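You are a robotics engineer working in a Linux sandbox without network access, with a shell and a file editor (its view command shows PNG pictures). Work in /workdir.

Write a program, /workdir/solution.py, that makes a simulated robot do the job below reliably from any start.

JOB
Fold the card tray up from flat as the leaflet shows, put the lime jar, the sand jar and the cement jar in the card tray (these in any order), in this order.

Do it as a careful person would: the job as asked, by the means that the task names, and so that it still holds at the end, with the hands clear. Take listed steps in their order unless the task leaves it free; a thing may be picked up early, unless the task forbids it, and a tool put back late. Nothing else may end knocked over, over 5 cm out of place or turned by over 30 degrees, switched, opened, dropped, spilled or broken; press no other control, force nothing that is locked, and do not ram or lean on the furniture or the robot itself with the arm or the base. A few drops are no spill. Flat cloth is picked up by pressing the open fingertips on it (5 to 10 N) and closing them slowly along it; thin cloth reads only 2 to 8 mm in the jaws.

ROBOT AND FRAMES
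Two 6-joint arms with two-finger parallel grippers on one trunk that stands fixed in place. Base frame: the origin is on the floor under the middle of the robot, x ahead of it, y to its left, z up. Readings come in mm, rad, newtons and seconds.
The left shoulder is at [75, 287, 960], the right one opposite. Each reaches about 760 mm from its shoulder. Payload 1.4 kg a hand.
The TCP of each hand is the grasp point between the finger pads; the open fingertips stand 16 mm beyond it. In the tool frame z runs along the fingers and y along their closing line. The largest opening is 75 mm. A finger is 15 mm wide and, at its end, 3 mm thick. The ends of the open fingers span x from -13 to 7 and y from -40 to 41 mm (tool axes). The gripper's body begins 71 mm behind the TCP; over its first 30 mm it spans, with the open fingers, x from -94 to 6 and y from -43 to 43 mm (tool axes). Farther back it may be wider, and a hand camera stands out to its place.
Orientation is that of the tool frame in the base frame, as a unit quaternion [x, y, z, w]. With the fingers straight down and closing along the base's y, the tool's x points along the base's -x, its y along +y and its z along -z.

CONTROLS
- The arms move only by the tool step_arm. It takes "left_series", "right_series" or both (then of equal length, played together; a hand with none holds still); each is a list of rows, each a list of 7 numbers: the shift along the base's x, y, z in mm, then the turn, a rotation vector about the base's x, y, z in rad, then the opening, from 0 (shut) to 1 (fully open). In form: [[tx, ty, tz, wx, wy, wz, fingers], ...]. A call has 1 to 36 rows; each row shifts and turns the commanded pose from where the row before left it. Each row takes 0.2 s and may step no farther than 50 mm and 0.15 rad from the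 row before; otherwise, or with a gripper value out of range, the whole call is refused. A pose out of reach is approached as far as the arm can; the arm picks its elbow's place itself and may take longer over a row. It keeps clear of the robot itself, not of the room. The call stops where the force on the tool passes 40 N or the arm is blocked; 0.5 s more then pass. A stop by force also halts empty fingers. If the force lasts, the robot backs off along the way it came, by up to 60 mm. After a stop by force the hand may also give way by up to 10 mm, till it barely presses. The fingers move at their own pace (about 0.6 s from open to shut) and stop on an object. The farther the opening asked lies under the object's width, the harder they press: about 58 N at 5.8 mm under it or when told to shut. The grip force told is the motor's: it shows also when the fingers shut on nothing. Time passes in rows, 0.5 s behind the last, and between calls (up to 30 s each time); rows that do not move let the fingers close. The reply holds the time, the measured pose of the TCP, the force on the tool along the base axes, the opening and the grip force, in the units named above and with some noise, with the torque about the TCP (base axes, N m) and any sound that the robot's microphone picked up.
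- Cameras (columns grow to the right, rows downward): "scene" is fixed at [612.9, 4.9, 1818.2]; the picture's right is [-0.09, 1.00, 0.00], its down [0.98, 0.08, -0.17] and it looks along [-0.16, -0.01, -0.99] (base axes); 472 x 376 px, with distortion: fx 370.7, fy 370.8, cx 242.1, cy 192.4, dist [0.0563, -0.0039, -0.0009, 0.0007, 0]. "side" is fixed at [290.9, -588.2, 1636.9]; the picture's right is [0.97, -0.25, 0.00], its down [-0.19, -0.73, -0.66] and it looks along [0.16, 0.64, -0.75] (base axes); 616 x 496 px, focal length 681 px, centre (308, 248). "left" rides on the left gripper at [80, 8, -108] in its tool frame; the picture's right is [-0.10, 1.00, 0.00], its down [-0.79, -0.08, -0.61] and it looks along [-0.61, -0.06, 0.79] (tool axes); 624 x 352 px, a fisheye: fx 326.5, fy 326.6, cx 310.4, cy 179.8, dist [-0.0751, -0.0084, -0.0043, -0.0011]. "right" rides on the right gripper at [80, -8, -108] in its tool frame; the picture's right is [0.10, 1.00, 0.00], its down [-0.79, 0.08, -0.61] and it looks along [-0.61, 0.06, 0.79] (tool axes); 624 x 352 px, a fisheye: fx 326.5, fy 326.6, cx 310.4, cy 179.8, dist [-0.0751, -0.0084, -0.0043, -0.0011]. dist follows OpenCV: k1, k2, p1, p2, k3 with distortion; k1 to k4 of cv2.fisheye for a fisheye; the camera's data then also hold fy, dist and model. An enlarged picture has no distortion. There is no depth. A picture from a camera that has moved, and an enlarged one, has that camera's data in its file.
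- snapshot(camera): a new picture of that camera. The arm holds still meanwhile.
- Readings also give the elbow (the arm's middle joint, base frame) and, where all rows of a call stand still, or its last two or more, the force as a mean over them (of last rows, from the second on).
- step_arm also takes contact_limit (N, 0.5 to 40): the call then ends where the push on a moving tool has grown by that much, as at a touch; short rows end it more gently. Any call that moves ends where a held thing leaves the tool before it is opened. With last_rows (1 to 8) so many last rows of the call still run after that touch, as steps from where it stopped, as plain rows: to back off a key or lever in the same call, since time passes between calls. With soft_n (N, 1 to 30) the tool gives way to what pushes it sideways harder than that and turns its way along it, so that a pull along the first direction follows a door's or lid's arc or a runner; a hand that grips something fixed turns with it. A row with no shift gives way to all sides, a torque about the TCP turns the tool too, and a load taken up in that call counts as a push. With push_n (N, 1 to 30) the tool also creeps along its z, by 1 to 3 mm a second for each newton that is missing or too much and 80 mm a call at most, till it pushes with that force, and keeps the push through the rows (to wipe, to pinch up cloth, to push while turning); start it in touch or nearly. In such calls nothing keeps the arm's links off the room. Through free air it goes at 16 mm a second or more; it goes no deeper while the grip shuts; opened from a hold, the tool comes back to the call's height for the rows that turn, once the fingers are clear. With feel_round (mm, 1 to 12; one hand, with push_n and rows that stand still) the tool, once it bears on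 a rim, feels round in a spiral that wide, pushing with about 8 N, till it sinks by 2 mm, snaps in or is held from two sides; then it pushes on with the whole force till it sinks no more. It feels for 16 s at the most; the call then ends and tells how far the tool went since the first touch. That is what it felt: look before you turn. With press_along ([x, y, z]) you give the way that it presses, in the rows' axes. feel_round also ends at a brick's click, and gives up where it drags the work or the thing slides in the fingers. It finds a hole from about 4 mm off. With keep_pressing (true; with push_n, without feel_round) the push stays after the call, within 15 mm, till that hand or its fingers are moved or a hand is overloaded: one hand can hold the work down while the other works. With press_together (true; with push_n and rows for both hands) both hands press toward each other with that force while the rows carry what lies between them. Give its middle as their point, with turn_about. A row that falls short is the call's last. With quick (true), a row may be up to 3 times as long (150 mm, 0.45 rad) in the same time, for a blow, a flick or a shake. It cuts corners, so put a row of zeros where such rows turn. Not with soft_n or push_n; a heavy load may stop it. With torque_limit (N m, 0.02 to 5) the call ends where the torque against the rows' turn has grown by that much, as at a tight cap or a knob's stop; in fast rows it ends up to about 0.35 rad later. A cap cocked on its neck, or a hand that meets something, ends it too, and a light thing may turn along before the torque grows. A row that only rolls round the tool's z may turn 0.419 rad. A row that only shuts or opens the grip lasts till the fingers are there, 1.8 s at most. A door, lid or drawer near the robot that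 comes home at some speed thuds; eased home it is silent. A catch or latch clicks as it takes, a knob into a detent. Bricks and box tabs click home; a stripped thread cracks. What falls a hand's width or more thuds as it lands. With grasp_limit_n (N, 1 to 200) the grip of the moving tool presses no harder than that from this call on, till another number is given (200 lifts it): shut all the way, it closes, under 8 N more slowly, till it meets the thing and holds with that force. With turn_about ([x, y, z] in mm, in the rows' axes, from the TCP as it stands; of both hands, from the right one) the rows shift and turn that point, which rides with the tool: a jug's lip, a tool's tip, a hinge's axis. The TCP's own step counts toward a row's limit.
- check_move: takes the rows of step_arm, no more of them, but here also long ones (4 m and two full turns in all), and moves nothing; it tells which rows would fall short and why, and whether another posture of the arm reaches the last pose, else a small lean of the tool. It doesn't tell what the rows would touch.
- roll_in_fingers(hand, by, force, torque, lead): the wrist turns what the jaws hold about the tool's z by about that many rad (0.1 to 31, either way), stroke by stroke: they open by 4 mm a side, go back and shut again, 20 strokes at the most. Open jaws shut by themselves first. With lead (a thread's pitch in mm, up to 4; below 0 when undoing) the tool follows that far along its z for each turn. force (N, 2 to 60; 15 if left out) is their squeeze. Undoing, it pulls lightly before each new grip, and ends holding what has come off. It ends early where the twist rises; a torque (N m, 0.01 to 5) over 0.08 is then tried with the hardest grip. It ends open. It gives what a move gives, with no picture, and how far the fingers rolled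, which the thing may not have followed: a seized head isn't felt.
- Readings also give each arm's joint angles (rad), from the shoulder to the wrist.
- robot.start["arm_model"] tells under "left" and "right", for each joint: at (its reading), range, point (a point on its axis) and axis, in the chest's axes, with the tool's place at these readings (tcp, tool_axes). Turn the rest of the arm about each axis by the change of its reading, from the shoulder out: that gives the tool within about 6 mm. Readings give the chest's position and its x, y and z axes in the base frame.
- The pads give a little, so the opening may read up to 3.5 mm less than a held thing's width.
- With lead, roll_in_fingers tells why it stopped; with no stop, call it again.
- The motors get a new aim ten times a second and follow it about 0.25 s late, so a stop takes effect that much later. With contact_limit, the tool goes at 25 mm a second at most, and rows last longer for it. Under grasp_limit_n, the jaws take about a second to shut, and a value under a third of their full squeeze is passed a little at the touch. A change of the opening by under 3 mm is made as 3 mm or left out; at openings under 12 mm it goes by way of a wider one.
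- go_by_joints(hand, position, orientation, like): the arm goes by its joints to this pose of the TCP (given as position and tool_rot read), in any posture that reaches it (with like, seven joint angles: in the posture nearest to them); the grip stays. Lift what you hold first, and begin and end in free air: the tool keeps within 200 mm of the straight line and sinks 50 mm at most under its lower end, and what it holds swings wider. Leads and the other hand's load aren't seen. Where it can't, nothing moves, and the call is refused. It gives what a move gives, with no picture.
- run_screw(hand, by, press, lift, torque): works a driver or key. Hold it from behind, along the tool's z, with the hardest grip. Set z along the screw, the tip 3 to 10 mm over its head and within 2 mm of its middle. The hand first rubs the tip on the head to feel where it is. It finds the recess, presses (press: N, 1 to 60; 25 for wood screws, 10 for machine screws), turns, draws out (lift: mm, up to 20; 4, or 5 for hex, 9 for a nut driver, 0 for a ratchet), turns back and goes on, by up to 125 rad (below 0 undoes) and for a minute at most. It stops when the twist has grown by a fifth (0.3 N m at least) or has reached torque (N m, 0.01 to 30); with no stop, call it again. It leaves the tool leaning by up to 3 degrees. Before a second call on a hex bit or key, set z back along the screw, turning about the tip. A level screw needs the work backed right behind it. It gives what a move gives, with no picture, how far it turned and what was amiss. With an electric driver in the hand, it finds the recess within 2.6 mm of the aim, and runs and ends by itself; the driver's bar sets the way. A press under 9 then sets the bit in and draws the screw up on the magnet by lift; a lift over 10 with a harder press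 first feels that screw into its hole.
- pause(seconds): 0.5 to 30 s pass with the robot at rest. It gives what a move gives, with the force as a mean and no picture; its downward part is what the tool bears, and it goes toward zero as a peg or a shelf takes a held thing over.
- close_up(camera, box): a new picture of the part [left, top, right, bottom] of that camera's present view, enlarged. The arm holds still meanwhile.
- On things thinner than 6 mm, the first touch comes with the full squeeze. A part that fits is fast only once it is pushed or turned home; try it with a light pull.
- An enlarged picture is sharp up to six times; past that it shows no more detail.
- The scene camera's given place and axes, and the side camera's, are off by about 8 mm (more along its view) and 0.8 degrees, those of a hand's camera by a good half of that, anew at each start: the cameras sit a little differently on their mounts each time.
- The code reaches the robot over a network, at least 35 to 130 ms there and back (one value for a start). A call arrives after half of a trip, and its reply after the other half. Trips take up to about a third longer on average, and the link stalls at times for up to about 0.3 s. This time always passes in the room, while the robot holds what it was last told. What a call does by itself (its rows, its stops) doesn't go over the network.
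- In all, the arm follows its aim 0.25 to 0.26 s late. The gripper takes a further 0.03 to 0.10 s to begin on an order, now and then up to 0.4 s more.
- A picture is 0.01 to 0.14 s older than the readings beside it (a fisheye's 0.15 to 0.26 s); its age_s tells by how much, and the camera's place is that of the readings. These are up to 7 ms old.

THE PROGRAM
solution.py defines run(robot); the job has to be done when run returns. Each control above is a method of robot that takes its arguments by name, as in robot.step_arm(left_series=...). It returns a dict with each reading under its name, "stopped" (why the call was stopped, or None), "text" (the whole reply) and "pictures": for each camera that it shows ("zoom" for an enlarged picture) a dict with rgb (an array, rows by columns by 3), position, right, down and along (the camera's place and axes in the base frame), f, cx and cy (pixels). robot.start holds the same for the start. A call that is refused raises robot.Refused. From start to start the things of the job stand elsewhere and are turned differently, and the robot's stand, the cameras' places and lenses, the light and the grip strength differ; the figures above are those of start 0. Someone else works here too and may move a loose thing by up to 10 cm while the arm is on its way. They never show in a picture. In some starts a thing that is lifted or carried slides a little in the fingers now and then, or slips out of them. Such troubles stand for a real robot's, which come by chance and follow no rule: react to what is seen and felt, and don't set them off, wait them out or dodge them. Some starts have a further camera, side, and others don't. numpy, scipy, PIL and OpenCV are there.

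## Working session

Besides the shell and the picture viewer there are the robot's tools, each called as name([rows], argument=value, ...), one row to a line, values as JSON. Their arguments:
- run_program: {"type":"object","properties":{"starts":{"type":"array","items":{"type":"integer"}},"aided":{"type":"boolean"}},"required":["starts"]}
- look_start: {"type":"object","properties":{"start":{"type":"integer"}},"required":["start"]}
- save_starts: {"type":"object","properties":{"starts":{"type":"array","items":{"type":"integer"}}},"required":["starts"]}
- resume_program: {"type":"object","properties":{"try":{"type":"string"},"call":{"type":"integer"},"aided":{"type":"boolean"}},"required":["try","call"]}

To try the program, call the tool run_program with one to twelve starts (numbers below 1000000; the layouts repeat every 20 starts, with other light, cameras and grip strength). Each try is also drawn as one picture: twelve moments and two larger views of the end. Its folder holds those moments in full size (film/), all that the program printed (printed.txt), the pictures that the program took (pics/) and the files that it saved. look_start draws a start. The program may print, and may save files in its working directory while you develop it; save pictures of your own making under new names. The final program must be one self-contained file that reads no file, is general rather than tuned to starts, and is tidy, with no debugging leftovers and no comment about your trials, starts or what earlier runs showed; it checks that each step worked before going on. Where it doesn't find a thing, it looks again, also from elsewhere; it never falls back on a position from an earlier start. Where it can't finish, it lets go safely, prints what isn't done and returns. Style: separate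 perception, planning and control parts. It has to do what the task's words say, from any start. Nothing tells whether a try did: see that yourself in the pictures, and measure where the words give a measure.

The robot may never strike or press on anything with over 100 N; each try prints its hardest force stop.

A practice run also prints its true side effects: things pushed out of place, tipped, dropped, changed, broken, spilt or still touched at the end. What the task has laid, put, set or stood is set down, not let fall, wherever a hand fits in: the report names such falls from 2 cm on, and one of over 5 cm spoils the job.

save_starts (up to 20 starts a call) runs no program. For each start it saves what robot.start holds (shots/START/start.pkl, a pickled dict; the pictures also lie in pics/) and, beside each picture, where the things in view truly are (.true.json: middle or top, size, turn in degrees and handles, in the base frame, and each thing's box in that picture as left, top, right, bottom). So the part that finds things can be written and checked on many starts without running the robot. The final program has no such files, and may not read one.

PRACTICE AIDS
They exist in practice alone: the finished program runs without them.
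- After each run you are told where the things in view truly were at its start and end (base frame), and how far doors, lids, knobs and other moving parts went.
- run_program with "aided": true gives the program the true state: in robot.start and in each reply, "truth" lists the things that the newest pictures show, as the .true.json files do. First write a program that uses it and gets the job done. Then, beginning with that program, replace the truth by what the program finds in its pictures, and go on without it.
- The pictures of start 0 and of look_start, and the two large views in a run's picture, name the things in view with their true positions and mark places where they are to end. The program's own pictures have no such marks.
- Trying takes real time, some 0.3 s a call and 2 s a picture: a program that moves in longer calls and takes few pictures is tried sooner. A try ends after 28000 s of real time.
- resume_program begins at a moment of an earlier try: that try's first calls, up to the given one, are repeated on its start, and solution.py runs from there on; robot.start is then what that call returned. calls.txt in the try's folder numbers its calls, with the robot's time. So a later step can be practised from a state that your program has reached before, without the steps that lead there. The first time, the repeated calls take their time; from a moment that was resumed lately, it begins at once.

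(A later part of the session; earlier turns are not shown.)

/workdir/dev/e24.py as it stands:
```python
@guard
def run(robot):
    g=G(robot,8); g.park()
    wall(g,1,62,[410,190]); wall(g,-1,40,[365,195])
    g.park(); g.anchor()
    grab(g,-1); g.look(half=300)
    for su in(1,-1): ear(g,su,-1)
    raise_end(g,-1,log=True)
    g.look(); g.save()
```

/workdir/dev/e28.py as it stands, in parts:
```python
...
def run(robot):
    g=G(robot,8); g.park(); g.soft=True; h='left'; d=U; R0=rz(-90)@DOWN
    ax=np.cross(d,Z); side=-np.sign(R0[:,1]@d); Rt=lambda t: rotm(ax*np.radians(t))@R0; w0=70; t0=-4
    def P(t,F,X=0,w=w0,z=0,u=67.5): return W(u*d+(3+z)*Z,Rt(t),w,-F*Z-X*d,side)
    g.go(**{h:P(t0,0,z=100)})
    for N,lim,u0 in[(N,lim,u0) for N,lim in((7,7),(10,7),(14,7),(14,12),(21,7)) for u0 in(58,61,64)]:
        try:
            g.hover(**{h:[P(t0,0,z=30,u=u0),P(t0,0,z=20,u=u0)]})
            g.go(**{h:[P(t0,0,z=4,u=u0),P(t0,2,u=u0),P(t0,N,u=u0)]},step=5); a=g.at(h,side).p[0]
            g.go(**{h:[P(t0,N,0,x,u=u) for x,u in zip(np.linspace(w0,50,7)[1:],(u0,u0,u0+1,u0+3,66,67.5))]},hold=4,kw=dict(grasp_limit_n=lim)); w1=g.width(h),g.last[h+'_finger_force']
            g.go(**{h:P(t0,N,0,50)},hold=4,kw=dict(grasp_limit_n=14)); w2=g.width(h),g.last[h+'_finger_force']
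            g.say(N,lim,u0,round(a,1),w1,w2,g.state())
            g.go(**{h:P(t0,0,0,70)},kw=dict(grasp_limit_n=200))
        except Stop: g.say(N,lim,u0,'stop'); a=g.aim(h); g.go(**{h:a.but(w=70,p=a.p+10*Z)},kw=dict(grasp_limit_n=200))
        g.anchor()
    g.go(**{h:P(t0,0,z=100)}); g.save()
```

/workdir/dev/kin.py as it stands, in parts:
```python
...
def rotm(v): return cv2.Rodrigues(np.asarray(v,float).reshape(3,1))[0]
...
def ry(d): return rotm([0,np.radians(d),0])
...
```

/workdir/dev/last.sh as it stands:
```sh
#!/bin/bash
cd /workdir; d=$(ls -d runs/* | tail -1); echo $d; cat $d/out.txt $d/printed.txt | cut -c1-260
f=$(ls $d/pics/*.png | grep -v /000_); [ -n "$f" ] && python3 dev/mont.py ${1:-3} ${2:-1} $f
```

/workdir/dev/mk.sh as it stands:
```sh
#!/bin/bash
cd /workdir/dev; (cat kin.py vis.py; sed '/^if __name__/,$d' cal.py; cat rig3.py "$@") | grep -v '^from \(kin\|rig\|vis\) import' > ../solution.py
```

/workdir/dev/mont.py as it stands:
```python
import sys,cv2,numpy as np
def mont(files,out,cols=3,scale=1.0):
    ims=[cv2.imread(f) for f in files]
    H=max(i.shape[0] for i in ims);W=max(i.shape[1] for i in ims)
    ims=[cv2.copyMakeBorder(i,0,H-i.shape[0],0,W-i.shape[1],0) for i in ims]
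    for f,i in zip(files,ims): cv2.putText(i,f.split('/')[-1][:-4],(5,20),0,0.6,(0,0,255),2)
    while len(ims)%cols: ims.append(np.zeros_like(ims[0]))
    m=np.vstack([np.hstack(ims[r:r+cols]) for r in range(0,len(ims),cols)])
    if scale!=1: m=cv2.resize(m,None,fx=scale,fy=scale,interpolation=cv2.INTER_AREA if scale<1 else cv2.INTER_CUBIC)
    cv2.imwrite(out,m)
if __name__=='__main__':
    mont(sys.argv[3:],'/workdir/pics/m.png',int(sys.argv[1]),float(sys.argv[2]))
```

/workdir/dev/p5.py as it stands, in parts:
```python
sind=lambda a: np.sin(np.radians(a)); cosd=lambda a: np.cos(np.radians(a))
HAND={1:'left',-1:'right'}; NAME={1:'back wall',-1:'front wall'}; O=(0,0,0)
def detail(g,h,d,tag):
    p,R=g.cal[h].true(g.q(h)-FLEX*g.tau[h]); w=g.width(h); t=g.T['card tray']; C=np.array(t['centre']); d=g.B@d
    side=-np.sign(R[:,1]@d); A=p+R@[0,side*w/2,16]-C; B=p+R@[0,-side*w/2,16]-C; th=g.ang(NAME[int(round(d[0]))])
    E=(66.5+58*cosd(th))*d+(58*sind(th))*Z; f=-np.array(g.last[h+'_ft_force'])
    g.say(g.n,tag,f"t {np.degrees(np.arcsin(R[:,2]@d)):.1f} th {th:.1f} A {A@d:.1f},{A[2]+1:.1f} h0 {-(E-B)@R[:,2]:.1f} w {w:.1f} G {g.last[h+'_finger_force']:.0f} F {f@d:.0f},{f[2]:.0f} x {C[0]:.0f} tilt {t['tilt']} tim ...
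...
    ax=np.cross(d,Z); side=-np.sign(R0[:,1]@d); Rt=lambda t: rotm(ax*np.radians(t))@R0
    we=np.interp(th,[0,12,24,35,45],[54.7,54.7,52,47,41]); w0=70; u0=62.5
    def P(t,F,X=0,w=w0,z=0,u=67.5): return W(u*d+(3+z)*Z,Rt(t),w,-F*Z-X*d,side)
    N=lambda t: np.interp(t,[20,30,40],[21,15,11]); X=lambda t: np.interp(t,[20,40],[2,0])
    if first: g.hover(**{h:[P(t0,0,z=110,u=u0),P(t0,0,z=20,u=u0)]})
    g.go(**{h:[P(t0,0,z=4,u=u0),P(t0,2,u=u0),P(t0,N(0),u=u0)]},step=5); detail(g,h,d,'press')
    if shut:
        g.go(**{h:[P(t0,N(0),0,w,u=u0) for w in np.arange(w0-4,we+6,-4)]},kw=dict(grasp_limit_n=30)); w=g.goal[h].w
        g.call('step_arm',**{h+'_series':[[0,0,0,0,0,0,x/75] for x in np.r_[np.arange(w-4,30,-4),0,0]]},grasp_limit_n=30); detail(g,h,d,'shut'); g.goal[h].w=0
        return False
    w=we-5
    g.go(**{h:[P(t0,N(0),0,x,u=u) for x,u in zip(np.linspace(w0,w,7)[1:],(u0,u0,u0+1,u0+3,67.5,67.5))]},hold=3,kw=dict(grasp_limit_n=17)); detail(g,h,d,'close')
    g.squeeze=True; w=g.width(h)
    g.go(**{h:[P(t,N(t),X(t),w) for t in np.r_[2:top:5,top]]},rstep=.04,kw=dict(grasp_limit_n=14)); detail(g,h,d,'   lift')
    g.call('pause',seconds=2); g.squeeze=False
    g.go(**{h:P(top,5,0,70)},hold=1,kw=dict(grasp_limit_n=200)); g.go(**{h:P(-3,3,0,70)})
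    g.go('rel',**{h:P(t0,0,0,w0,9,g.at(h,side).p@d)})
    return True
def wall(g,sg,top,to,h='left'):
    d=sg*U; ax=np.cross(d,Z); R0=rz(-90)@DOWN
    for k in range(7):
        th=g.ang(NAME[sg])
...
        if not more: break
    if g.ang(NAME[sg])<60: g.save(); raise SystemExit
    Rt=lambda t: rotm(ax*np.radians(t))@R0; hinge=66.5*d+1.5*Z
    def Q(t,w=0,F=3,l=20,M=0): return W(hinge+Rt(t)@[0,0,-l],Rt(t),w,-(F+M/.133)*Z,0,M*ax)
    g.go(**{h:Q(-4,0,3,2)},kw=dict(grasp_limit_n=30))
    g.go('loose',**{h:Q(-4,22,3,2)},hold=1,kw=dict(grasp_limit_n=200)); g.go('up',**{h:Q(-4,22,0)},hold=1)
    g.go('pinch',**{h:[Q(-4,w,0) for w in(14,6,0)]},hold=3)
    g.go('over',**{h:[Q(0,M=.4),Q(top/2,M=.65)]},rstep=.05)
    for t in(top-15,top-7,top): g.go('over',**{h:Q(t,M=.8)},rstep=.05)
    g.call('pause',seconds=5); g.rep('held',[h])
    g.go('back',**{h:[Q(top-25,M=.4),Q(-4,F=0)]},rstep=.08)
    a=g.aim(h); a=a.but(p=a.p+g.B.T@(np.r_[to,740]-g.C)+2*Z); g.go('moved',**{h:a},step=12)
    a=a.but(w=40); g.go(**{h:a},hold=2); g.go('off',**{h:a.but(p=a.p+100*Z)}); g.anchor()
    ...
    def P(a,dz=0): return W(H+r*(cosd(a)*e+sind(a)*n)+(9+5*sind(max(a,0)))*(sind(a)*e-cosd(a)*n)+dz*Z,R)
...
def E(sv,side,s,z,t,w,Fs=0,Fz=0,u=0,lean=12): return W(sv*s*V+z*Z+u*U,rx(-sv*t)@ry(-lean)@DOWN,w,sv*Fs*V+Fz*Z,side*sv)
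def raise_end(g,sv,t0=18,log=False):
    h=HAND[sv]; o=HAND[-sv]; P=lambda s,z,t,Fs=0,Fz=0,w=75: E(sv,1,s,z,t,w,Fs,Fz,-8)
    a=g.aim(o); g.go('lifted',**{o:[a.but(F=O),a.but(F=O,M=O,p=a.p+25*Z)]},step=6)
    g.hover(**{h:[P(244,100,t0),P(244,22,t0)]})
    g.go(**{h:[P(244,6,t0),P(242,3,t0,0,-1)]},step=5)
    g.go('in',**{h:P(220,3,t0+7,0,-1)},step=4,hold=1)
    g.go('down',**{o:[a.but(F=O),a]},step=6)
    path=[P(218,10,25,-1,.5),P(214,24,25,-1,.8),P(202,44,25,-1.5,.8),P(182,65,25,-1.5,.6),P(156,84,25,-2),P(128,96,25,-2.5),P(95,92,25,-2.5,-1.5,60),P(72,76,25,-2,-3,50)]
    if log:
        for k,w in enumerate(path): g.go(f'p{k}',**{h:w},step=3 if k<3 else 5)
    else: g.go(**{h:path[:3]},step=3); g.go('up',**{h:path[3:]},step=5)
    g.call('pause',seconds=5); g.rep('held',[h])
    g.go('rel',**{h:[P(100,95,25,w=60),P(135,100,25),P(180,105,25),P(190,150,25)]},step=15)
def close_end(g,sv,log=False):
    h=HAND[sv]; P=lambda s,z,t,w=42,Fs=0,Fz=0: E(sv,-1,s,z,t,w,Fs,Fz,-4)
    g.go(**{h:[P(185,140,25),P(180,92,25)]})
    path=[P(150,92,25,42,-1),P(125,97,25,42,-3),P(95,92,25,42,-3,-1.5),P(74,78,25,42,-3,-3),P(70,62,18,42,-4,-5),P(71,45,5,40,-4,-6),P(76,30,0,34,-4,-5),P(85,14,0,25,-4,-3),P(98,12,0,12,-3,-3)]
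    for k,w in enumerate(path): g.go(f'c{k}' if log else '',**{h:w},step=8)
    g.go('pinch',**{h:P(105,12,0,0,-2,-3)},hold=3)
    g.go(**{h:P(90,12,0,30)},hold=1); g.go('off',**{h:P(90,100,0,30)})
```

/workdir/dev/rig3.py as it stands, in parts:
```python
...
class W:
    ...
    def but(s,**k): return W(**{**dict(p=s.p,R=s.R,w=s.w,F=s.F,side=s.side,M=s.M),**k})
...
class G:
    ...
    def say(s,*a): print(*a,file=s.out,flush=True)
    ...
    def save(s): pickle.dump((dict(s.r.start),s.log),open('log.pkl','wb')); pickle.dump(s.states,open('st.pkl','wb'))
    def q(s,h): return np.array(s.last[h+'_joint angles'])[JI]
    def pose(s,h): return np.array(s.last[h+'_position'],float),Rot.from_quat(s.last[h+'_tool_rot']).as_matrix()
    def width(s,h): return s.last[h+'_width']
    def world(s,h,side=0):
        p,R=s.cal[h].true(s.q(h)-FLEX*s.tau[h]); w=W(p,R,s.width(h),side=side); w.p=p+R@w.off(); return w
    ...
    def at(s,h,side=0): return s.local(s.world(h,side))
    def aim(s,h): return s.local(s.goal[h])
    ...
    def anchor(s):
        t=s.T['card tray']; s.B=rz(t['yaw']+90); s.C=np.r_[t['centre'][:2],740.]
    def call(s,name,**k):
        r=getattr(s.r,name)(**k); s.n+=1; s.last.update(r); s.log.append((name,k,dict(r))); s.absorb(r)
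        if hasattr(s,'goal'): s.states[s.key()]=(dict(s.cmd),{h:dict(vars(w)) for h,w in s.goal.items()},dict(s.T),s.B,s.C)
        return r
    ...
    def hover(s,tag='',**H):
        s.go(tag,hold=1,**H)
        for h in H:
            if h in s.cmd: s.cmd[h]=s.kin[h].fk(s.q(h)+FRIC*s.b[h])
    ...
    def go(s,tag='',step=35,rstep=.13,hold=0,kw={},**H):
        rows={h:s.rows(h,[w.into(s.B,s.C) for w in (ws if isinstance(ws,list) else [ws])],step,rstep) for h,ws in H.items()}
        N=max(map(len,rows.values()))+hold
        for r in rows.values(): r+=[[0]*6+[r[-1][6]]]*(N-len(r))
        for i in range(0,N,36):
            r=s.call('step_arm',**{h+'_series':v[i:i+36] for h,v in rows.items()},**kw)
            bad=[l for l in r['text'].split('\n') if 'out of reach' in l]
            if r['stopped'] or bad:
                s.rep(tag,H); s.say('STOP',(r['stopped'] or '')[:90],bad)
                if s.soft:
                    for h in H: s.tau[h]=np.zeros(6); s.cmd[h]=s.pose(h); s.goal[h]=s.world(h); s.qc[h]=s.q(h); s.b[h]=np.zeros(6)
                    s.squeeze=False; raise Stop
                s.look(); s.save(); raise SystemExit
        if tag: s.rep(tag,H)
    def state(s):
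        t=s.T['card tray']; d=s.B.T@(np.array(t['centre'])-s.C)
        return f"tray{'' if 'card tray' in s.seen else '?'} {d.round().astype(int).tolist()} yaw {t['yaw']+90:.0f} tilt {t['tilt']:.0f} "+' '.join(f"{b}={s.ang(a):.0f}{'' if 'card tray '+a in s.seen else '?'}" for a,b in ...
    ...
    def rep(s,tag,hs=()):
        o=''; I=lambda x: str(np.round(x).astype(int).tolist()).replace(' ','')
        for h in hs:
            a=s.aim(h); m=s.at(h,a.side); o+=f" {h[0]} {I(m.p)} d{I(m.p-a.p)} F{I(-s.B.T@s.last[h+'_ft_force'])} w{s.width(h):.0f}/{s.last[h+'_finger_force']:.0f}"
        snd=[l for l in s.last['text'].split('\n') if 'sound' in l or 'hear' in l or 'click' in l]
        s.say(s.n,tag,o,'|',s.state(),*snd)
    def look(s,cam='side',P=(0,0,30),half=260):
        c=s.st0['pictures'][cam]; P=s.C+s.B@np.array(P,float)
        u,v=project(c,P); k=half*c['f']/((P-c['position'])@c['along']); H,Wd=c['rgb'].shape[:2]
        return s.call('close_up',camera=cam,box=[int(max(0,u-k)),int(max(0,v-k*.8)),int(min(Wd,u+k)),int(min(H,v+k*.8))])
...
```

```bash
cd /workdir; bash dev/last.sh 2 1
```

```text
runs/047_start8
7 7 58 59.2 (49.6, 0.5) (49.6, 0.7) tray [-3, 0, 2] yaw 0 tilt 0 
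7 7 61 62.2 (49.5, 0.0) (49.5, 0.1) tray [-1, 0, 2] yaw 0 tilt 0 
7 7 64 64.8 (51.1, 1.0) (51.1, 1.6) tray [0, 0, 1] yaw 0 tilt 0 
10 7 58 61.5 (51.1, 4.1) (51.1, 4.2) tray [0, 0, 2] yaw 0 tilt 0 
10 7 61 64.5 (50.6, 4.6) (50.6, 4.7) tray [0, 0, 2] yaw 0 tilt 0 
10 7 64 67.0 (50.2, 3.9) (50.2, 2.3) tray [1, 0, 2] yaw 0 tilt 0 
14 7 58 59.6 (52.0, 6.0) (51.9, 6.2) tray [0, 0, 2] yaw -1 tilt 0 
14 7 61 65.3 (54.0, 5.4) (49.8, 4.2) tray [0, 0, 2] yaw -1 tilt 0 
14 7 64 66.2 (50.4, 4.1) (50.4, 4.1) tray [0, 0, 2] yaw -1 tilt 0 
14 12 58 62.5 (51.7, 4.9) (51.7, 5.1) tray [0, -1, 2] yaw -1 tilt 0 
14 12 61 62.3 (51.0, 4.1) (51.0, 4.0) tray [0, 0, 2] yaw -1 tilt 0 
14 12 64 68.0 (50.2, 6.5) (50.2, 6.3) tray [1, 0, 2] yaw -1 tilt 0 
21 7 58 61.7 (55.0, 4.8) (54.7, 13.1) tray [1, -1, 2] yaw -1 tilt 0 
21 7 61 63.8 (57.1, 5.9) (55.0, 11.8) tray [1, 0, 2] yaw -1 tilt 0 
21 7 64 68.2 (51.4, 14.2) (51.4, 14.4) tray [2, -1, 2] yaw -1 tilt 0 
```

```bash
cd /workdir/dev; python3 - <<'E'
s=open('p5.py').read()
s=s.replace("u0=62.5","u0=60").replace("[21,15,11]","[22,15,11]")
s=s.replace("hold=3,kw=dict(grasp_limit_n=17)); detail(g,h,d,'close')","hold=3,kw=dict(grasp_limit_n=7)); g.go(**{h:P(t0,N(0),0,w)},hold=4,kw=dict(grasp_limit_n=16)); detail(g,h,d,'close')")
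s=s.replace("(u0,u0,u0+1,u0+3,67.5,67.5)","(u0,u0,u0+1,u0+3,66,67.5)")
open('p5.py','w').write(s)
E
bash mk.sh p5.py e24.py; cd ..; python3 dev/dry.py 8
```

```text
(no output)
```

run_program(starts=[8], aided=true)

```text
start 8: the program ran to its end; ended at 90 s after 38 calls; force stops 0; side effects: keep box back is still touched; picture: runs/048_start8/film.png
truly, at the start (base frame, mm): card tray middle [365.0, 180.0, 741.0], turned -90.0 degrees; lime jar middle [323.0, -140.0, 777.0], turned -90.0 degrees; card tray inside top [369.0, 180.0, 743.0], turned -90.0 degrees; sand jar middle [405.0, -140.0, 777.0], turned -90.0 degrees; cement jar middle [487.0, -140.0, 777.0], turned -90.0 degrees; jar tray middle [405.0, -140.0, 745.0], turned -90.0 degrees; card tray front wall middle [269.0, 180.0, 741.0], turned to 0.0 degrees (shut 90.0, open 0.0); card tray right inner wall middle [365.0, -22.0, 741.0], turned to 0.0 degrees (shut 90.0, open 0.0); card tray right front ear middle [271.0, 45.0, 741.0], turned to 0.0 degrees (shut 90.0, open 0.0); card tray right wall top middle [365.0, 10.0, 741.0], turned to 0.0 degrees (shut 90.0, open 0.0); card tray right outer wall middle [365.0, 42.0, 741.0], turned to 0.0 degrees (shut 90.0, open 0.0); card tray back wall middle [461.0, 180.0, 741.0], turned to 0.0 degrees (shut 90.0, open 0.0); card tray left front ear middle [271.0, 315.0, 741.0], turned to 0.0 degrees (shut 90.0, open 0.0); card tray left outer wall middle [365.0, 318.0, 741.0], turned to 0.0 degrees (shut 90.0, open 0.0); card tray right back ear middle [459.0, 45.0, 741.0], turned to 0.0 degrees (shut 90.0, open 0.0); card tray left wall top middle [365.0, 350.0, 741.0], turned to 0.0 degrees (shut 90.0, open 0.0)
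truly, at the end (base frame, mm): card tray middle [363.0, 182.0, 742.0], turned -90.0 degrees; lime jar middle [323.0, -140.0, 777.0], turned -90.0 degrees; card tray inside top [367.0, 182.0, 743.0], turned -90.0 degrees; sand jar middle [405.0, -140.0, 777.0], turned -90.0 degrees; cement jar middle [487.0, -140.0, 777.0], turned -90.0 degrees; card tray back wall middle [449.0, 182.0, 763.0], turned to 45.8 degrees (shut 90.0, open 0.0); card tray left back ear middle [448.0, 317.0, 762.0], turned to 0.2 degrees (shut 90.0, open 0.0); card tray right back ear middle [448.0, 47.0, 762.0], turned to 0.2 degrees (shut 90.0, open 0.0); card tray left outer wall middle [363.0, 319.0, 742.0], turned to 0.5 degrees (shut 90.0, open 0.0); card tray right outer wall middle [363.0, 44.0, 742.0], turned to 0.2 degrees (shut 90.0, open 0.0); card tray front wall middle [267.0, 182.0, 742.0], turned to 0.1 degrees (shut 90.0, open 0.0); card tray left wall top middle [363.0, 352.0, 742.0], turned to -0.0 degrees (shut 90.0, open 0.0); card tray right wall top middle [363.0, 12.0, 742.0], turned to -0.0 degrees (shut 90.0, open 0.0); card tray left inner wall middle [363.0, 384.0, 742.0], turned to -0.0 degrees (shut 90.0, open 0.0); card tray right inner wall middle [363.0, -20.0, 742.0], turned to -0.0 degrees (shut 90.0, open 0.0); card tray left front ear middle [268.0, 317.0, 742.0], turned to 0.2 degrees (shut 90.0, open 0.0)
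truly, parts that move: card tray front wall turns from 90 (shut) to 0 (open) degrees: 0 at the start, 0 to 0.1 on the way, 0.1 at the end; card tray right inner wall turns from 90 (shut) to 0 (open) degrees: 0 at the start, 0 to 0 on the way, -0 at the end; card tray right front ear turns from 90 (shut) to 0 (open) degrees: 0 at the start, 0 to 0 on the way, -0 at the end; card tray right wall top turns from 90 (shut) to 0 (open) degrees: 0 at the start, 0 to 0 on the way, -0 at the end; card tray right outer wall turns from 90 (shut) to 0 (open) degrees: 0 at the start, 0 to 0.3 on the way, 0.2 at the end; card tray back wall turns from 90 (shut) to 0 (open) degrees: 0 at the start, 0 to 71 on the way, 45.8 at the end; card tray left front ear turns from 90 (shut) to 0 (open) degrees: 0 at the start, 0 to 0.2 on the way, 0.2 at the end; card tray left outer wall turns from 90 (shut) to 0 (open) degrees: 0 at the start, 0 to 0.8 on the way, 0.5 at the end
```

```bash
cd /workdir; bash dev/last.sh 2 1 | grep -v ' rel \| press '
```

```text
runs/048_start8
6 close t -1.8 th 0.2 A 76.8,3.1 h0 -0.4 w 51.4 G 13 F 0,-20 x 366 tilt 0 time 13.4
7    lift t 27.3 th 0.1 A 74.9,4.7 h0 -25.9 w 0.0 G 38 F -1,-11 x 368 tilt 0 time 18.2
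14 close t -1.9 th 0.4 A 75.7,2.9 h0 0.1 w 52.2 G 14 F 0,-22 x 363 tilt 0 time 32.1
15    lift t 30.5 th 32.8 A 70.9,6.1 h0 0.2 w 52.1 G 13 F -6,-12 x 363 tilt 0 time 36.9
22 close t -2.0 th 12.8 A 72.1,2.9 h0 12.7 w 53.4 G 14 F -4,-20 x 363 tilt 0 time 51.2
23    lift t 38.2 th 53.8 A 68.9,5.5 h0 13.6 w 52.7 G 11 F -3,-11 x 362 tilt 0 time 56.9
30 close t -2.1 th 25.4 A 70.5,2.7 h0 24.9 w 50.0 G 14 F -2,-20 x 365 tilt 0 time 70.9
31    lift t 38.7 th 70.9 A 69.8,9.1 h0 26.7 w 43.8 G 10 F -1,-13 x 365 tilt 0 time 77.0
38 shut t -3.1 th 45.8 A 70.2,7.7 h0 36.8 w 36.9 G 1 F 0,-1 x 363 tilt 0 time 89.8
```

```bash
cd /workdir; tail -4 runs/048_start8/calls.txt | cut -c1-250; python3 - <<'E'
import pickle
st,log=pickle.load(open('/workdir/runs/048_start8/log.pkl','rb'))
for name,kw,r in log[-2:]: print(kw.get('grasp_limit_n'),[round(x[6]*75) for x in kw['left_series']],r['stopped'],r['left_width'])
E
grep press runs/048_start8/out.txt
```

```text
35 83.7 s step_arm
36 86.5 s step_arm
37 87.9 s step_arm
38 89.8 s step_arm
30 [66, 62, 58, 54] None 54.1
30 [50, 46, 42, 38, 34, 0, 0] stopped in row 4 (left hand): the held thing left the tool; the commanded pose is now the measured one 36.9
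4 press t -3.2 th 0.0 A 62.8,4.8 h0 -0.4 w 69.3 G 0 F 5,-24 x 365 tilt 0 time 9.5
12 press t -2.4 th 0.3 A 65.1,4.3 h0 -0.4 w 69.6 G 0 F 6,-23 x 362 tilt 0 time 28.1
20 press t -2.7 th 12.8 A 64.2,4.4 h0 12.2 w 69.7 G 0 F 3,-24 x 361 tilt 0 time 46.8
28 press t -2.3 th 26.0 A 66.0,4.6 h0 23.9 w 69.0 G 0 F 4,-24 x 362 tilt 0 time 66.4
36 press t -2.6 th 37.5 A 65.7,5.2 h0 33.2 w 69.3 G 0 F 2,-23 x 362 tilt 0 time 86.5
```

```bash
cd /workdir/dev; python3 - <<'E'
s=open('p5.py').read()
a=s.index('def pry'); b=s.index('def wall')
new='''def pry(g,h,d,R0,th,top,first,shut,t0=-4):
    ax=np.cross(d,Z); side=-np.sign(R0[:,1]@d); Rt=lambda t: rotm(ax*np.radians(t))@R0
    we=58*cosd(th)+1.5*sind(th)-3; w0=70; u0=59
    def P(t,F,X=0,w=w0,z=0,u=67): return W(u*d+(3+z)*Z,Rt(t),w,-F*Z-X*d,side)
    N=lambda t: np.interp(t,[20,30,40],[22,15,11]); X=lambda t: np.interp(t,[20,40],[2,0])
    g.hover(**{h:[P(t0,0,z=110,u=u0)]*first+[P(t0,0,z=22,u=u0),P(t0,0,z=14,u=u0)]},kw=dict(grasp_limit_n=200))
    g.go(**{h:[P(t0,0,z=4,u=u0),P(t0,2,u=u0),P(t0,19,u=u0)]},step=5); detail(g,h,d,'press')
    if shut:
        g.go(**{h:[P(t0,19,0,w,u=u0+3) for w in np.arange(w0-4,we+5,-4)]})
        g.go(**{h:P(t0,19,0,g.goal[h].w,u=u0+3)},kw=dict(grasp_limit_n=30))
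        r=g.call('step_arm',**{h+'_series':[[0]*7]*3},grasp_limit_n=30); detail(g,h,d,'shut'); g.goal[h].w=0; g.check(r,[h])
        return g.width(h)>8
    w=we-(2.5 if th<5 else 5)
    g.go(**{h:[P(t0,19,0,x,u=u) for x,u in zip(np.linspace(w0,w,6)[1:],(u0,u0+1,u0+3,u0+5,67))]},hold=2,kw=dict(grasp_limit_n=16)); detail(g,h,d,'close')
    g.squeeze=th>=5
    if g.last[h+'_finger_force']>5:
        g.go(**{h:[P(t,N(t),X(t),w) for t in np.r_[t0,2:top:5,top]]},rstep=.04,kw=dict(grasp_limit_n=15)); detail(g,h,d,'   lift')
        g.call('pause',seconds=2); g.squeeze=False
        g.go(**{h:P(top,5,0,70)},hold=1,kw=dict(grasp_limit_n=200))
    g.squeeze=False; g.go(**{h:P(-3,3,0,70)},kw=dict(grasp_limit_n=200))
    g.go('rel',**{h:P(t0,0,0,w0,9,g.at(h,side).p@d)})
    return True
'''
s=s[:a]+new+s[b:]
s=s.replace("""        more=pry(g,h,d,R0,th,30 if th<5 else 38,k==0,th>28); g.anchor()
""","""        g.soft=True
        try: more=pry(g,h,d,R0,th,30 if th<5 else 38,k==0,th>28)
        except Stop: more=True; a=g.aim(h); g.go('rec',**{h:[a.but(w=70),a.but(w=70,p=a.p+8*Z)]},kw=dict(grasp_limit_n=200))
        g.anchor(); g.soft=False
""").replace("range(7)","range(9)")
open('p5.py','w').write(s)
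s=open('rig3.py').read()
a=s.index("            bad=[l for"); b=s.index("        if tag: s.rep")
s=s[:a]+"            s.check(r,H,tag)\n"+s[b:]
s=s.replace("    def state(s):","""    def check(s,r,H,tag=''):
        bad=[l for l in r['text'].split('\\n') if 'out of reach' in l]
        if r['stopped'] or bad:
            s.rep(tag,H); s.say('STOP',(r['stopped'] or '')[:90],bad)
            if s.soft:
                for h in H: s.tau[h]=np.zeros(6); s.cmd[h]=s.pose(h); s.goal[h]=s.world(h); s.qc[h]=s.q(h); s.b[h]=np.zeros(6)
                s.squeeze=False; raise Stop
            s.look(); s.save(); raise SystemExit
    def state(s):""")
open('rig3.py','w').write(s)
E
bash mk.sh p5.py e24.py; cd ..; python3 dev/dry.py 8
```

```text
(no output)
```

run_program(starts=[8], aided=true)

```text
start 8: the program ran to its end; ended at 284 s after 123 calls; force stops 0; side effects: keep box front is still touched; picture: runs/049_start8/film.png
truly, at the start (base frame, mm): card tray middle [365.0, 180.0, 741.0], turned -90.0 degrees; lime jar middle [323.0, -140.0, 777.0], turned -90.0 degrees; card tray inside top [369.0, 180.0, 743.0], turned -90.0 degrees; sand jar middle [405.0, -140.0, 777.0], turned -90.0 degrees; cement jar middle [487.0, -140.0, 777.0], turned -90.0 degrees; jar tray middle [405.0, -140.0, 745.0], turned -90.0 degrees; card tray front wall middle [269.0, 180.0, 741.0], turned to 0.0 degrees (shut 90.0, open 0.0); card tray right inner wall middle [365.0, -22.0, 741.0], turned to 0.0 degrees (shut 90.0, open 0.0); card tray right front ear middle [271.0, 45.0, 741.0], turned to 0.0 degrees (shut 90.0, open 0.0); card tray right wall top middle [365.0, 10.0, 741.0], turned to 0.0 degrees (shut 90.0, open 0.0); card tray right outer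 wall middle [365.0, 42.0, 741.0], turned to 0.0 degrees (shut 90.0, open 0.0); card tray back wall middle [461.0, 180.0, 741.0], turned to 0.0 degrees (shut 90.0, open 0.0); card tray left front ear middle [271.0, 315.0, 741.0], turned to 0.0 degrees (shut 90.0, open 0.0); card tray left outer wall middle [365.0, 318.0, 741.0], turned to 0.0 degrees (shut 90.0, open 0.0); card tray right back ear middle [459.0, 45.0, 741.0], turned to 0.0 degrees (shut 90.0, open 0.0); card tray left wall top middle [365.0, 350.0, 741.0], turned to 0.0 degrees (shut 90.0, open 0.0)
truly, at the end (base frame, mm): card tray middle [364.0, 195.0, 742.0], turned -91.0 degrees; lime jar middle [323.0, -140.0, 777.0], turned -90.0 degrees; card tray inside top [368.0, 195.0, 743.0], turned -91.0 degrees; sand jar middle [405.0, -140.0, 777.0], turned -90.0 degrees; cement jar middle [487.0, -140.0, 777.0], turned -90.0 degrees; card tray left front ear middle [300.0, 331.0, 769.0], turned to 0.1 degrees (shut 90.0, open 0.0); card tray front wall middle [298.0, 196.0, 771.0], turned to 90.5 degrees (shut 90.0, open 0.0); card tray left outer wall middle [367.0, 332.0, 742.0], turned to 0.3 degrees (shut 90.0, open 0.0); card tray left wall top middle [367.0, 365.0, 742.0], turned to -0.1 degrees (shut 90.0, open 0.0); card tray left inner wall middle [368.0, 397.0, 742.0], turned to -0.1 degrees (shut 90.0, open 0.0); card tray left back ear middle [439.0, 328.0, 769.0], turned to -1.1 degrees (shut 90.0, open 0.0); card tray right front ear middle [324.0, 83.0, 769.0], turned to 74.5 degrees (shut 90.0, open 0.0); card tray back wall middle [436.0, 194.0, 770.0], turned to 80.0 degrees (shut 90.0, open 0.0); card tray right back ear middle [404.0, 84.0, 774.0], turned to 80.6 degrees (shut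 90.0, open 0.0); card tray right wall top middle [361.0, 25.0, 742.0], turned to -0.0 degrees (shut 90.0, open 0.0); card tray right outer wall middle [362.0, 58.0, 742.0], turned to 0.0 degrees (shut 90.0, open 0.0)
truly, parts that move: card tray front wall turns from 90 (shut) to 0 (open) degrees: 0 at the start, 0 to 131.6 on the way, 90.5 at the end; card tray right inner wall turns from 90 (shut) to 0 (open) degrees: 0 at the start, 0 to 0 on the way, -0 at the end; card tray right front ear turns from 90 (shut) to 0 (open) degrees: 0 at the start, 0 to 131.7 on the way, 74.5 at the end; card tray right wall top turns from 90 (shut) to 0 (open) degrees: 0 at the start, 0 to 0 on the way, -0 at the end; card tray right outer wall turns from 90 (shut) to 0 (open) degrees: 0 at the start, 0 to 1.2 on the way, 0 at the end; card tray back wall turns from 90 (shut) to 0 (open) degrees: 0 at the start, 0 to 136.9 on the way, 80 at the end; card tray left front ear turns from 90 (shut) to 0 (open) degrees: 0 at the start, 0 to 0.4 on the way, 0.1 at the end; card tray left outer wall turns from 90 (shut) to 0 (open) degrees: 0 at the start, 0 to 1.1 on the way, 0.3 at the end
```

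```bash
cd /workdir; bash dev/last.sh 2 1 | grep -v ' rel \| press '
```

```text
runs/049_start8
5 close t -2.1 th 0.0 A 73.7,2.7 h0 0.1 w 53.1 G 5 F -0,-18 x 366 tilt 0 time 11.1
10 close t -1.9 th 0.1 A 73.0,3.1 h0 -0.4 w 54.6 G 8 F 2,-18 x 366 tilt 0 time 20.3
11    lift t 30.4 th 32.5 A 68.0,4.7 h0 -0.2 w 54.5 G 8 F -5,-14 x 366 tilt 0 time 25.3
18 close t -2.1 th 12.8 A 72.5,3.2 h0 12.5 w 53.6 G 14 F -4,-15 x 365 tilt 0 time 38.2
19    lift t 38.1 th 53.6 A 69.8,6.2 h0 13.6 w 52.7 G 10 F -1,-13 x 361 tilt 0 time 44.3
26 close t -2.1 th 25.9 A 70.1,2.9 h0 25.2 w 49.8 G 13 F -3,-16 x 361 tilt 0 time 56.9
27    lift t 38.3 th 70.0 A 68.8,6.6 h0 27.5 w 45.6 G 10 F -0,-14 x 361 tilt 0 time 63.4
36 shut t -6.0 th 81.9 A 69.8,3.8 h0 54.8 w 2.4 G 30 F -2,-18 x 366 tilt 0 time 79.7
38 loose  l [62,0,3] d[-5,0,0] F[1,0,-2] w21/3 | tray [-16, 0, 1] yaw 0 tilt 0 B=63
39 up  l [67,-3,24] d[-1,-3,3] F[-2,1,1] w20/1 | tray [-10, -2, 15] yaw 0 tilt 6 B=58
40 pinch  l [66,-1,25] d[-2,-1,4] F[0,0,1] w2/50 | tray [-1, -2, 14] yaw 0 tilt 7 F=3 B=77
41 over  l [51,1,21] d[-5,1,2] F[-4,3,-9] w2/50 | tray [-16, 3, 9] yaw 0 tilt 7 F=7 B=109
42 over  l [50,-1,21] d[-2,-1,6] F[0,0,-25] w3/50 | tray [-16, 3, 10] yaw 0 tilt 7 F=7 B=124
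43 over  l [50,1,21] d[0,1,8] F[6,1,-27] w3/50 | tray [-16, 3, 10] yaw 0 tilt 7 F=8 B=132
44 over  l [49,-1,21] d[1,-1,10] F[3,-1,-22] w4/51 | tray [-16, 3, 10] yaw 0 tilt 7 F=7 B=137 rbe=-4 lbe=-4
45 held  l [49,0,22] d[0,0,11] F[5,0,-22] w4/50 | tray [-16, 3, 10] yaw 0 tilt 8 F=8 B=137 rbe=-5 lbe=-5
46 back  l [68,0,27] d[0,0,6] F[0,0,1] w2/50 | tray [1, -2, 15] yaw 0 tilt 7 F=2 B=77
47 moved  l [112,7,29] d[0,-1,6] F[6,-1,0] w2/50 | tray [46, 5, 17] yaw 0 tilt 7 F=2 B=76
49 off  l [113,8,128] d[1,0,5] F[-4,2,1] w40/0 | tray [46, 4, 1] yaw 0 tilt 0 B=76
52 close t -3.0 th 1.0 A 63.9,2.2 h0 3.0 w 59.1 G 11 F 2,-18 x 409 tilt 0 time 114.7
53    lift t 30.7 th 34.4 A 66.5,3.5 h0 1.6 w 53.9 G 9 F -6,-16 x 409 tilt 0 time 119.8
60 close t -3.2 th 13.1 A 62.3,3.0 h0 14.6 w 56.9 G 13 F 1,-16 x 408 tilt 0 time 132.7
61    lift t 38.4 th 55.5 A 65.5,3.9 h0 14.1 w 52.5 G 9 F -2,-13 x 408 tilt 0 time 138.8
68 close t -3.5 th 33.8 A 64.1,2.2 h0 34.1 w 46.8 G 7 F 1,-17 x 405 tilt 0 time 151.6
69    lift t 33.5 th 117.7 A 64.4,3.9 h0 54.1 w 3.9 G 17 F -4,-10 x 405 tilt 1 time 157.6
78 shut t -4.4 th 86.2 A 63.3,1.9 h0 57.4 w 2.4 G 30 F 1,-19 x 399 tilt 0 time 174.1
80 loose  l [-68,1,3] d[-2,1,-1] F[-1,0,-1] w22/1 | tray [0, 1, 1] yaw -1 tilt 0 F=71 B=76
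81 up  l [-66,-1,22] d[2,-1,1] F[0,-1,1] w22/1 | tray [8, 0, 1] yaw -1 tilt 0 F=69 B=76
82 pinch  l [-62,-2,24] d[5,-2,3] F[0,0,0] w2/23 | tray [5, -2, 2] yaw -1 tilt 0 F=85 B=76
83 over  l [-54,-3,23] d[5,-3,2] F[1,0,-8] w2/24 | tray [4, -2, 1] yaw -1 tilt 0 F=109 B=76
84 over  l [-53,-2,21] d[5,-2,2] F[0,0,-9] w2/24 | tray [4, -2, 1] yaw -1 tilt 0 F=114 B=76
85 over  l [-50,-2,20] d[5,-2,1] F[1,-1,-9] w2/24 | tray [4, -2, 1] yaw -1 tilt 0 F=121 B=76
86 over  l [-56,-1,18] d[-2,-1,1] F[4,-2,-9] w2/24 | tray [-6, -1, 1] yaw -1 tilt 0 F=131 B=76
87 held  l [-56,-1,18] d[-3,-1,1] F[0,0,-8] w2/24 | tray [-6, -1, 1] yaw -1 tilt 0 F=132 B=76
88 back  l [-68,0,24] d[0,0,3] F[-4,2,0] w2/23 | tray [-1, 1, 2] yaw -1 tilt 0 F=86 B=76
89 moved  l [-97,8,25] d[5,-1,1] F[-2,1,0] w2/23 | tray [-29, 9, 2] yaw -1 tilt 0 F=85 B=76
91 off  l [-99,9,125] d[3,0,1] F[0,0,2] w40/0 | tray [-29, 9, 1] yaw -1 tilt 0 F=77 B=76
98 grab  l [-64,80,8] d[2,0,-1] F[-2,1,-14] w3/12 | tray [-1, -1, 2] yaw -2 tilt 0 F=89 B=76
101 ear  r [41,-87,42] d[2,-8,2] F[8,10,-1] w0/38 | tray [0, 0, 1] yaw -2 tilt 0 F=89 B=86 rbe=143
103 off  r [42,-130,112] d[2,1,3] F[3,2,3] w0/38 | tray [0, 0, 2] yaw -2 tilt 0 F=89 B=85? rbe=81
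105 ear  r [-31,-86,31] d[0,-7,-1] F[-1,-1,-1] w0/38 | tray [3, 2, 2] yaw 0 tilt 0 F=89 B=80 rfe=132 rbe=81
107 off  r [-31,-132,100] d[0,-1,-2] F[0,0,0] w0/39 | tray [2, 2, 2] yaw 0 tilt 0 F=89 B=80? rfe=74 rbe=81
108 lifted  l [-65,79,35] d[2,-1,1] F[0,0,2] w3/12 | tray [1, 1, 15] yaw -1 tilt 11 F=78 B=80? rfe=74 rbe=81
111 in  r [-9,-241,4] d[-1,-21,1] F[-1,4,-10] w75/0 | tray [1, 1, 15] yaw -1 tilt 12 F=78 B=80? rfe=74 rbe=81
112 down  l [-70,79,7] d[-3,-1,-2] F[1,0,-13] w3/12 | tray [-5, 1, 2] yaw -1 tilt 0 F=90 B=80? rfe=74 rbe=81
113 p0  r [-4,-211,15] d[4,7,5] F[-4,-2,1] w75/0 | tray [-5, 1, 2] yaw -1 tilt 0 F=90 B=80? rfe=74 rbe=81
114 p1  r [-3,-206,29] d[5,8,5] F[-1,0,1] w75/0 | tray [-5, 1, 2] yaw -1 tilt 0 F=90 B=80? rfe=74 rbe=81
115 p2  r [0,-190,53] d[8,12,9] F[3,3,-1] w75/0 | tray [-5, 1, 2] yaw -1 tilt 0 F=90 B=80? rfe=74 rbe=81
116 p3  r [-3,-171,73] d[5,11,8] F[3,4,-1] w75/0 | tray [-5, 1, 2] yaw -1 tilt 0 F=90 B=80? rfe=74 rbe=81
117 p4  r [-4,-145,88] d[4,11,4] F[0,0,-2] w75/0 | tray [-5, 1, 2] yaw -1 tilt 0 F=90 B=80? rfe=74 rbe=81
118 p5  r [-6,-112,103] d[2,16,7] F[1,2,0] w75/0 | tray [-5, 1, 2] yaw -1 tilt 0 F=90 B=80 rfe=74 rbe=81
119 p6  r [-8,-84,92] d[0,11,0] F[2,2,-1] w60/0 | tray [-5, 1, 2] yaw -1 tilt 0 F=90 B=80 rfe=74 rbe=81
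120 p7  r [-11,-69,68] d[-3,3,-8] F[3,4,1] w50/0 | tray [-5, 1, 2] yaw -1 tilt 0 F=90 B=80 rfe=74 rbe=81
121 held  r [-11,-69,69] d[-3,3,-7] F[0,2,0] w50/0 | tray [-5, 1, 2] yaw -1 tilt 0 F=90 B=80 rfe=74 rbe=81
```

```bash
cd /workdir/dev; python3 - <<'E'
s=open('p5.py').read()
a=s.index('def raise_end'); b=s.index('def close_end')
new='''def raise_end(g,sv,t0=22,log=False):
    h=HAND[sv]; o=HAND[-sv]; P=lambda s,z,t,Fs=0,Fz=0,w=75,u=-25: E(sv,1,s,z,t,w,Fs,Fz,u)
    a=g.aim(o); g.go('lifted',**{o:[a.but(F=O),a.but(F=O,M=O,p=a.p+32*Z,R=ry(-6)@a.R)]},step=6)
    g.hover(**{h:[P(242,100,t0),P(242,25,t0)]})
    g.go(**{h:P(240,9,t0)},step=5)
    g.go('in',**{h:P(214,9,28)},step=4,hold=1)
    g.go('down',**{o:[a.but(F=O),a],h:[P(213,13,28,-1,.5)]},step=6)
    path=[P(209,26,27,-1,.8),P(200,44,25,-1.5,.8,u=-20),P(182,65,25,-1.5,.6,u=-15),P(156,84,25,-2,u=-10),P(128,96,25,-2.5,u=-8),P(95,92,25,-2.5,-1.5,60,-8),P(72,76,25,-2,-3,50,-8)]
    if log:
        for k,w in enumerate(path): g.go(f'p{k}',**{h:w},step=3 if k<3 else 5)
    else: g.go(**{h:path[:3]},step=3); g.go('up',**{h:path[3:]},step=5)
    g.call('pause',seconds=3); g.rep('held',[h]); g.look()
    g.go('rel',**{h:[P(100,95,25,w=60,u=-8),P(135,100,25,u=-8),P(180,105,25,u=-8),P(190,150,25,u=-8)]},step=15)
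'''
s=s[:a]+new+s[b:]
open('p5.py','w').write(s)
E
cat > e29.py <<'E'
@guard
def run(robot):
    g=G(robot,8)
    raise_end(g,-1,log=True); g.look()
    close_end(g,-1,log=True)
    g.look(); g.save()
E
bash mk.sh p5.py e29.py; cd ..; python3 dev/dry.py 8 049_start8:107; sed -n 105,108p runs/049_start8/calls.txt
```

```text
105 242.3 s step_arm
106 245.9 s pause
107 247.6 s step_arm
108 250.3 s step_arm
```

resume_program(try="049_start8", call=107, aided=true)

```text
start 8: the program ran to its end; ended at 299 s after 30 calls; force stops 0; side effects: keep box front is still touched; picture: runs/050_start8/film.png
truly, at the start (base frame, mm): card tray middle [365.0, 180.0, 741.0], turned -90.0 degrees; lime jar middle [323.0, -140.0, 777.0], turned -90.0 degrees; card tray inside top [369.0, 180.0, 743.0], turned -90.0 degrees; sand jar middle [405.0, -140.0, 777.0], turned -90.0 degrees; cement jar middle [487.0, -140.0, 777.0], turned -90.0 degrees; jar tray middle [405.0, -140.0, 745.0], turned -90.0 degrees; card tray front wall middle [269.0, 180.0, 741.0], turned to 0.0 degrees (shut 90.0, open 0.0); card tray right inner wall middle [365.0, -22.0, 741.0], turned to 0.0 degrees (shut 90.0, open 0.0); card tray right front ear middle [271.0, 45.0, 741.0], turned to 0.0 degrees (shut 90.0, open 0.0); card tray right wall top middle [365.0, 10.0, 741.0], turned to 0.0 degrees (shut 90.0, open 0.0); card tray right outer wall middle [365.0, 42.0, 741.0], turned to 0.0 degrees (shut 90.0, open 0.0); card tray back wall middle [461.0, 180.0, 741.0], turned to 0.0 degrees (shut 90.0, open 0.0); card tray left front ear middle [271.0, 315.0, 741.0], turned to 0.0 degrees (shut 90.0, open 0.0); card tray left outer wall middle [365.0, 318.0, 741.0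], turned to 0.0 degrees (shut 90.0, open 0.0); card tray right back ear middle [459.0, 45.0, 741.0], turned to 0.0 degrees (shut 90.0, open 0.0); card tray left wall top middle [365.0, 350.0, 741.0], turned to 0.0 degrees (shut 90.0, open 0.0)
truly, at the end (base frame, mm): card tray middle [368.0, 199.0, 742.0], turned -90.0 degrees; lime jar middle [323.0, -140.0, 777.0], turned -90.0 degrees; card tray inside top [372.0, 199.0, 743.0], turned -90.0 degrees; sand jar middle [405.0, -140.0, 777.0], turned -90.0 degrees; cement jar middle [487.0, -140.0, 777.0], turned -90.0 degrees; card tray left front ear middle [302.0, 334.0, 769.0], turned to 0.1 degrees (shut 90.0, open 0.0); card tray front wall middle [301.0, 199.0, 771.0], turned to 89.8 degrees (shut 90.0, open 0.0); card tray left outer wall middle [368.0, 336.0, 742.0], turned to 0.5 degrees (shut 90.0, open 0.0); card tray right front ear middle [326.0, 78.0, 769.0], turned to 56.9 degrees (shut 90.0, open 0.0); card tray right back ear middle [413.0, 81.0, 774.0], turned to 64.2 degrees (shut 90.0, open 0.0); card tray left wall top middle [368.0, 369.0, 742.0], turned to -0.1 degrees (shut 90.0, open 0.0); card tray right outer wall middle [367.0, 61.0, 744.0], turned to 4.3 degrees (shut 90.0, open 0.0); card tray right wall top middle [367.0, 30.0, 748.0], turned to 32.5 degrees (shut 90.0, open 0.0); card tray right inner wall middle [367.0, 4.0, 767.0], turned to -0.5 degrees (shut 90.0, open 0.0); card tray left inner wall middle [369.0, 400.0, 742.0], turned to -0.1 degrees (shut 90.0, open 0.0); card tray left back ear middle [440.0, 333.0, 769.0], turned to -1.1 degrees (shut 90.0, open 0.0)
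truly, parts that move: card tray front wall turns from 90 (shut) to 0 (open) degrees: 0 at the start, 0 to 131.6 on the way, 89.8 at the end; card tray right inner wall turns from 90 (shut) to 0 (open) degrees: 0 at the start, -0.6 to 13.7 on the way, -0.5 at the end; card tray right front ear turns from 90 (shut) to 0 (open) degrees: 0 at the start, 0 to 131.7 on the way, 56.9 at the end; card tray right wall top turns from 90 (shut) to 0 (open) degrees: 0 at the start, -0.3 to 43 on the way, 32.5 at the end; card tray right outer wall turns from 90 (shut) to 0 (open) degrees: 0 at the start, 0 to 26.3 on the way, 4.3 at the end; card tray back wall turns from 90 (shut) to 0 (open) degrees: 0 at the start, 0 to 136.9 on the way, 79.5 at the end; card tray left front ear turns from 90 (shut) to 0 (open) degrees: 0 at the start, 0 to 0.4 on the way, 0.1 at the end; card tray left outer wall turns from 90 (shut) to 0 (open) degrees: 0 at the start, 0 to 1.1 on the way, 0.5 at the end
```

```bash
cd /workdir; bash dev/last.sh 3 0.8
```

```text
runs/050_start8
resumed
1 lifted  l [-68,79,41] d[-1,-1,0] F[-4,0,2] w3/12 | tray [-2, 1, 18] yaw -1 tilt 14 F=70 B=80? rfe=74 rbe=81
4 in  r [-26,-220,5] d[-1,-6,-4] F[-1,1,-1] w75/0 | tray [-3, 1, 18] yaw -1 tilt 14 F=70 B=80? rfe=74 rbe=81
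5 down  l [-68,81,8] d[-1,1,-1] F[2,0,-13] w3/12 r [-24,-215,11] d[1,-2,-2] F[0,3,2] w75/0 | tray [-2, 4, 2] yaw -1 tilt 0 F=90 B=80? rfe=74 rbe=81 ro=8 rt=5 ri=4
6 p0  r [-23,-211,25] d[2,-2,-1] F[3,5,0] w75/0 | tray [-2, 4, 2] yaw -1 tilt 0 F=89 B=80? rfe=75 rbe=81 ro=11 rt=9 ri=8
7 p1  r [-19,-201,44] d[1,-1,0] F[-2,-2,2] w75/0 | tray [0, 5, 2] yaw 0 tilt 0 F=88 B=80? rfe=75 rbe=81 ro=17 rt=13 ri=12
8 p2  r [-17,-185,62] d[-2,-3,-3] F[5,4,2] w75/0 | tray [1, 5, 2] yaw 1 tilt 0 F=87 B=80? rfe=77 rbe=81 ro=22 rt=24 ri=14
9 p3  r [-18,-165,74] d[-8,-9,-10] F[3,6,1] w75/0 | tray [1, 5, 2] yaw 1 tilt 0 F=87 B=80? rfe=78 rbe=81 ro=26 rt=43 ri=14
10 p4  r [-5,-117,100] d[3,11,4] F[-2,-1,0] w75/0 | tray [0, 5, 2] yaw 0 tilt 0 F=90 B=80? rfe=75 rbe=81 ro=8 rt=33
11 p5  r [-8,-84,93] d[0,11,1] F[1,1,0] w60/0 | tray [0, 5, 2] yaw 0 tilt 0 F=90 B=80 rfe=74 rbe=81 ro=8 rt=33
12 p6  r [-8,-69,68] d[0,3,-8] F[5,6,0] w50/0 | tray [0, 5, 2] yaw 0 tilt 0 F=90 B=80 rfe=74 rbe=81 ro=8 rt=33
13 held  r [-10,-68,68] d[-2,4,-8] F[0,1,0] w50/0 | tray [0, 5, 2] yaw 0 tilt 0 F=90 B=80 rfe=74 rbe=81 ro=8 rt=33
15 rel  r [-7,-191,150] d[1,-1,0] F[4,3,2] w75/0 | tray [0, 5, 2] yaw 0 tilt 0 F=90 B=80 rfe=74 rbe=81 ro=8? rt=33
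18 c0  r [-1,-146,94] d[3,4,2] F[4,5,0] w42/0 | tray [-1, 5, 2] yaw 0 tilt 0 F=90 B=80? rfe=74 rbe=81 ro=8 rt=33
19 c1  r [0,-111,106] d[4,14,9] F[-3,-2,0] w42/0 | tray [-1, 5, 2] yaw 0 tilt 0 F=90 B=80? rfe=74 rbe=81 ro=8 rt=33
20 c2  r [-4,-84,94] d[0,11,2] F[5,5,0] w42/0 | tray [-1, 5, 2] yaw 0 tilt 0 F=90 B=80? rfe=74 rbe=81 ro=8 rt=33
21 c3  r [-7,-69,72] d[-3,5,-6] F[3,4,0] w42/0 | tray [-1, 5, 2] yaw 0 tilt 0 F=90 B=80 rfe=74 rbe=81 ro=8 rt=33
22 c4  r [-8,-64,53] d[-4,6,-9] F[2,4,-1] w42/0 | tray [-1, 5, 2] yaw 0 tilt 0 F=90 B=80 rfe=72 rbe=81 ro=8 rt=33
23 c5  r [-9,-58,31] d[-5,13,-14] F[4,7,0] w42/0 | tray [-1, 5, 2] yaw 0 tilt 0 F=90 B=80 rfe=72 rbe=81 ro=8 rt=33
24 c6  r [-7,-58,19] d[-3,18,-11] F[2,5,0] w34/0 | tray [-1, 5, 2] yaw 0 tilt 0 F=90 B=80 rfe=72 rbe=81 ro=8 rt=33
25 c7  r [-3,-63,8] d[1,22,-6] F[-4,-7,0] w25/0 | tray [-1, 5, 1] yaw 0 tilt 0 F=90 B=80 rfe=72 rbe=81 ro=8 rt=33
26 c8  r [-3,-77,7] d[1,21,-5] F[1,-1,1] w12/0 | tray [-1, 5, 2] yaw 0 tilt 0 F=90 B=80 rfe=72 rbe=81 ro=8 rt=33
27 pinch  r [-4,-94,7] d[0,11,-5] F[1,1,0] w0/39 | tray [-1, 5, 2] yaw 0 tilt 0 F=90 B=80 rfe=72 rbe=79 ro=8 rt=33
29 off  r [-3,-91,98] d[1,-1,-2] F[4,4,2] w30/0 | tray [-1, 5, 2] yaw 0 tilt 0 F=90 B=80? rfe=57 rbe=64 ro=4 rt=32
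```

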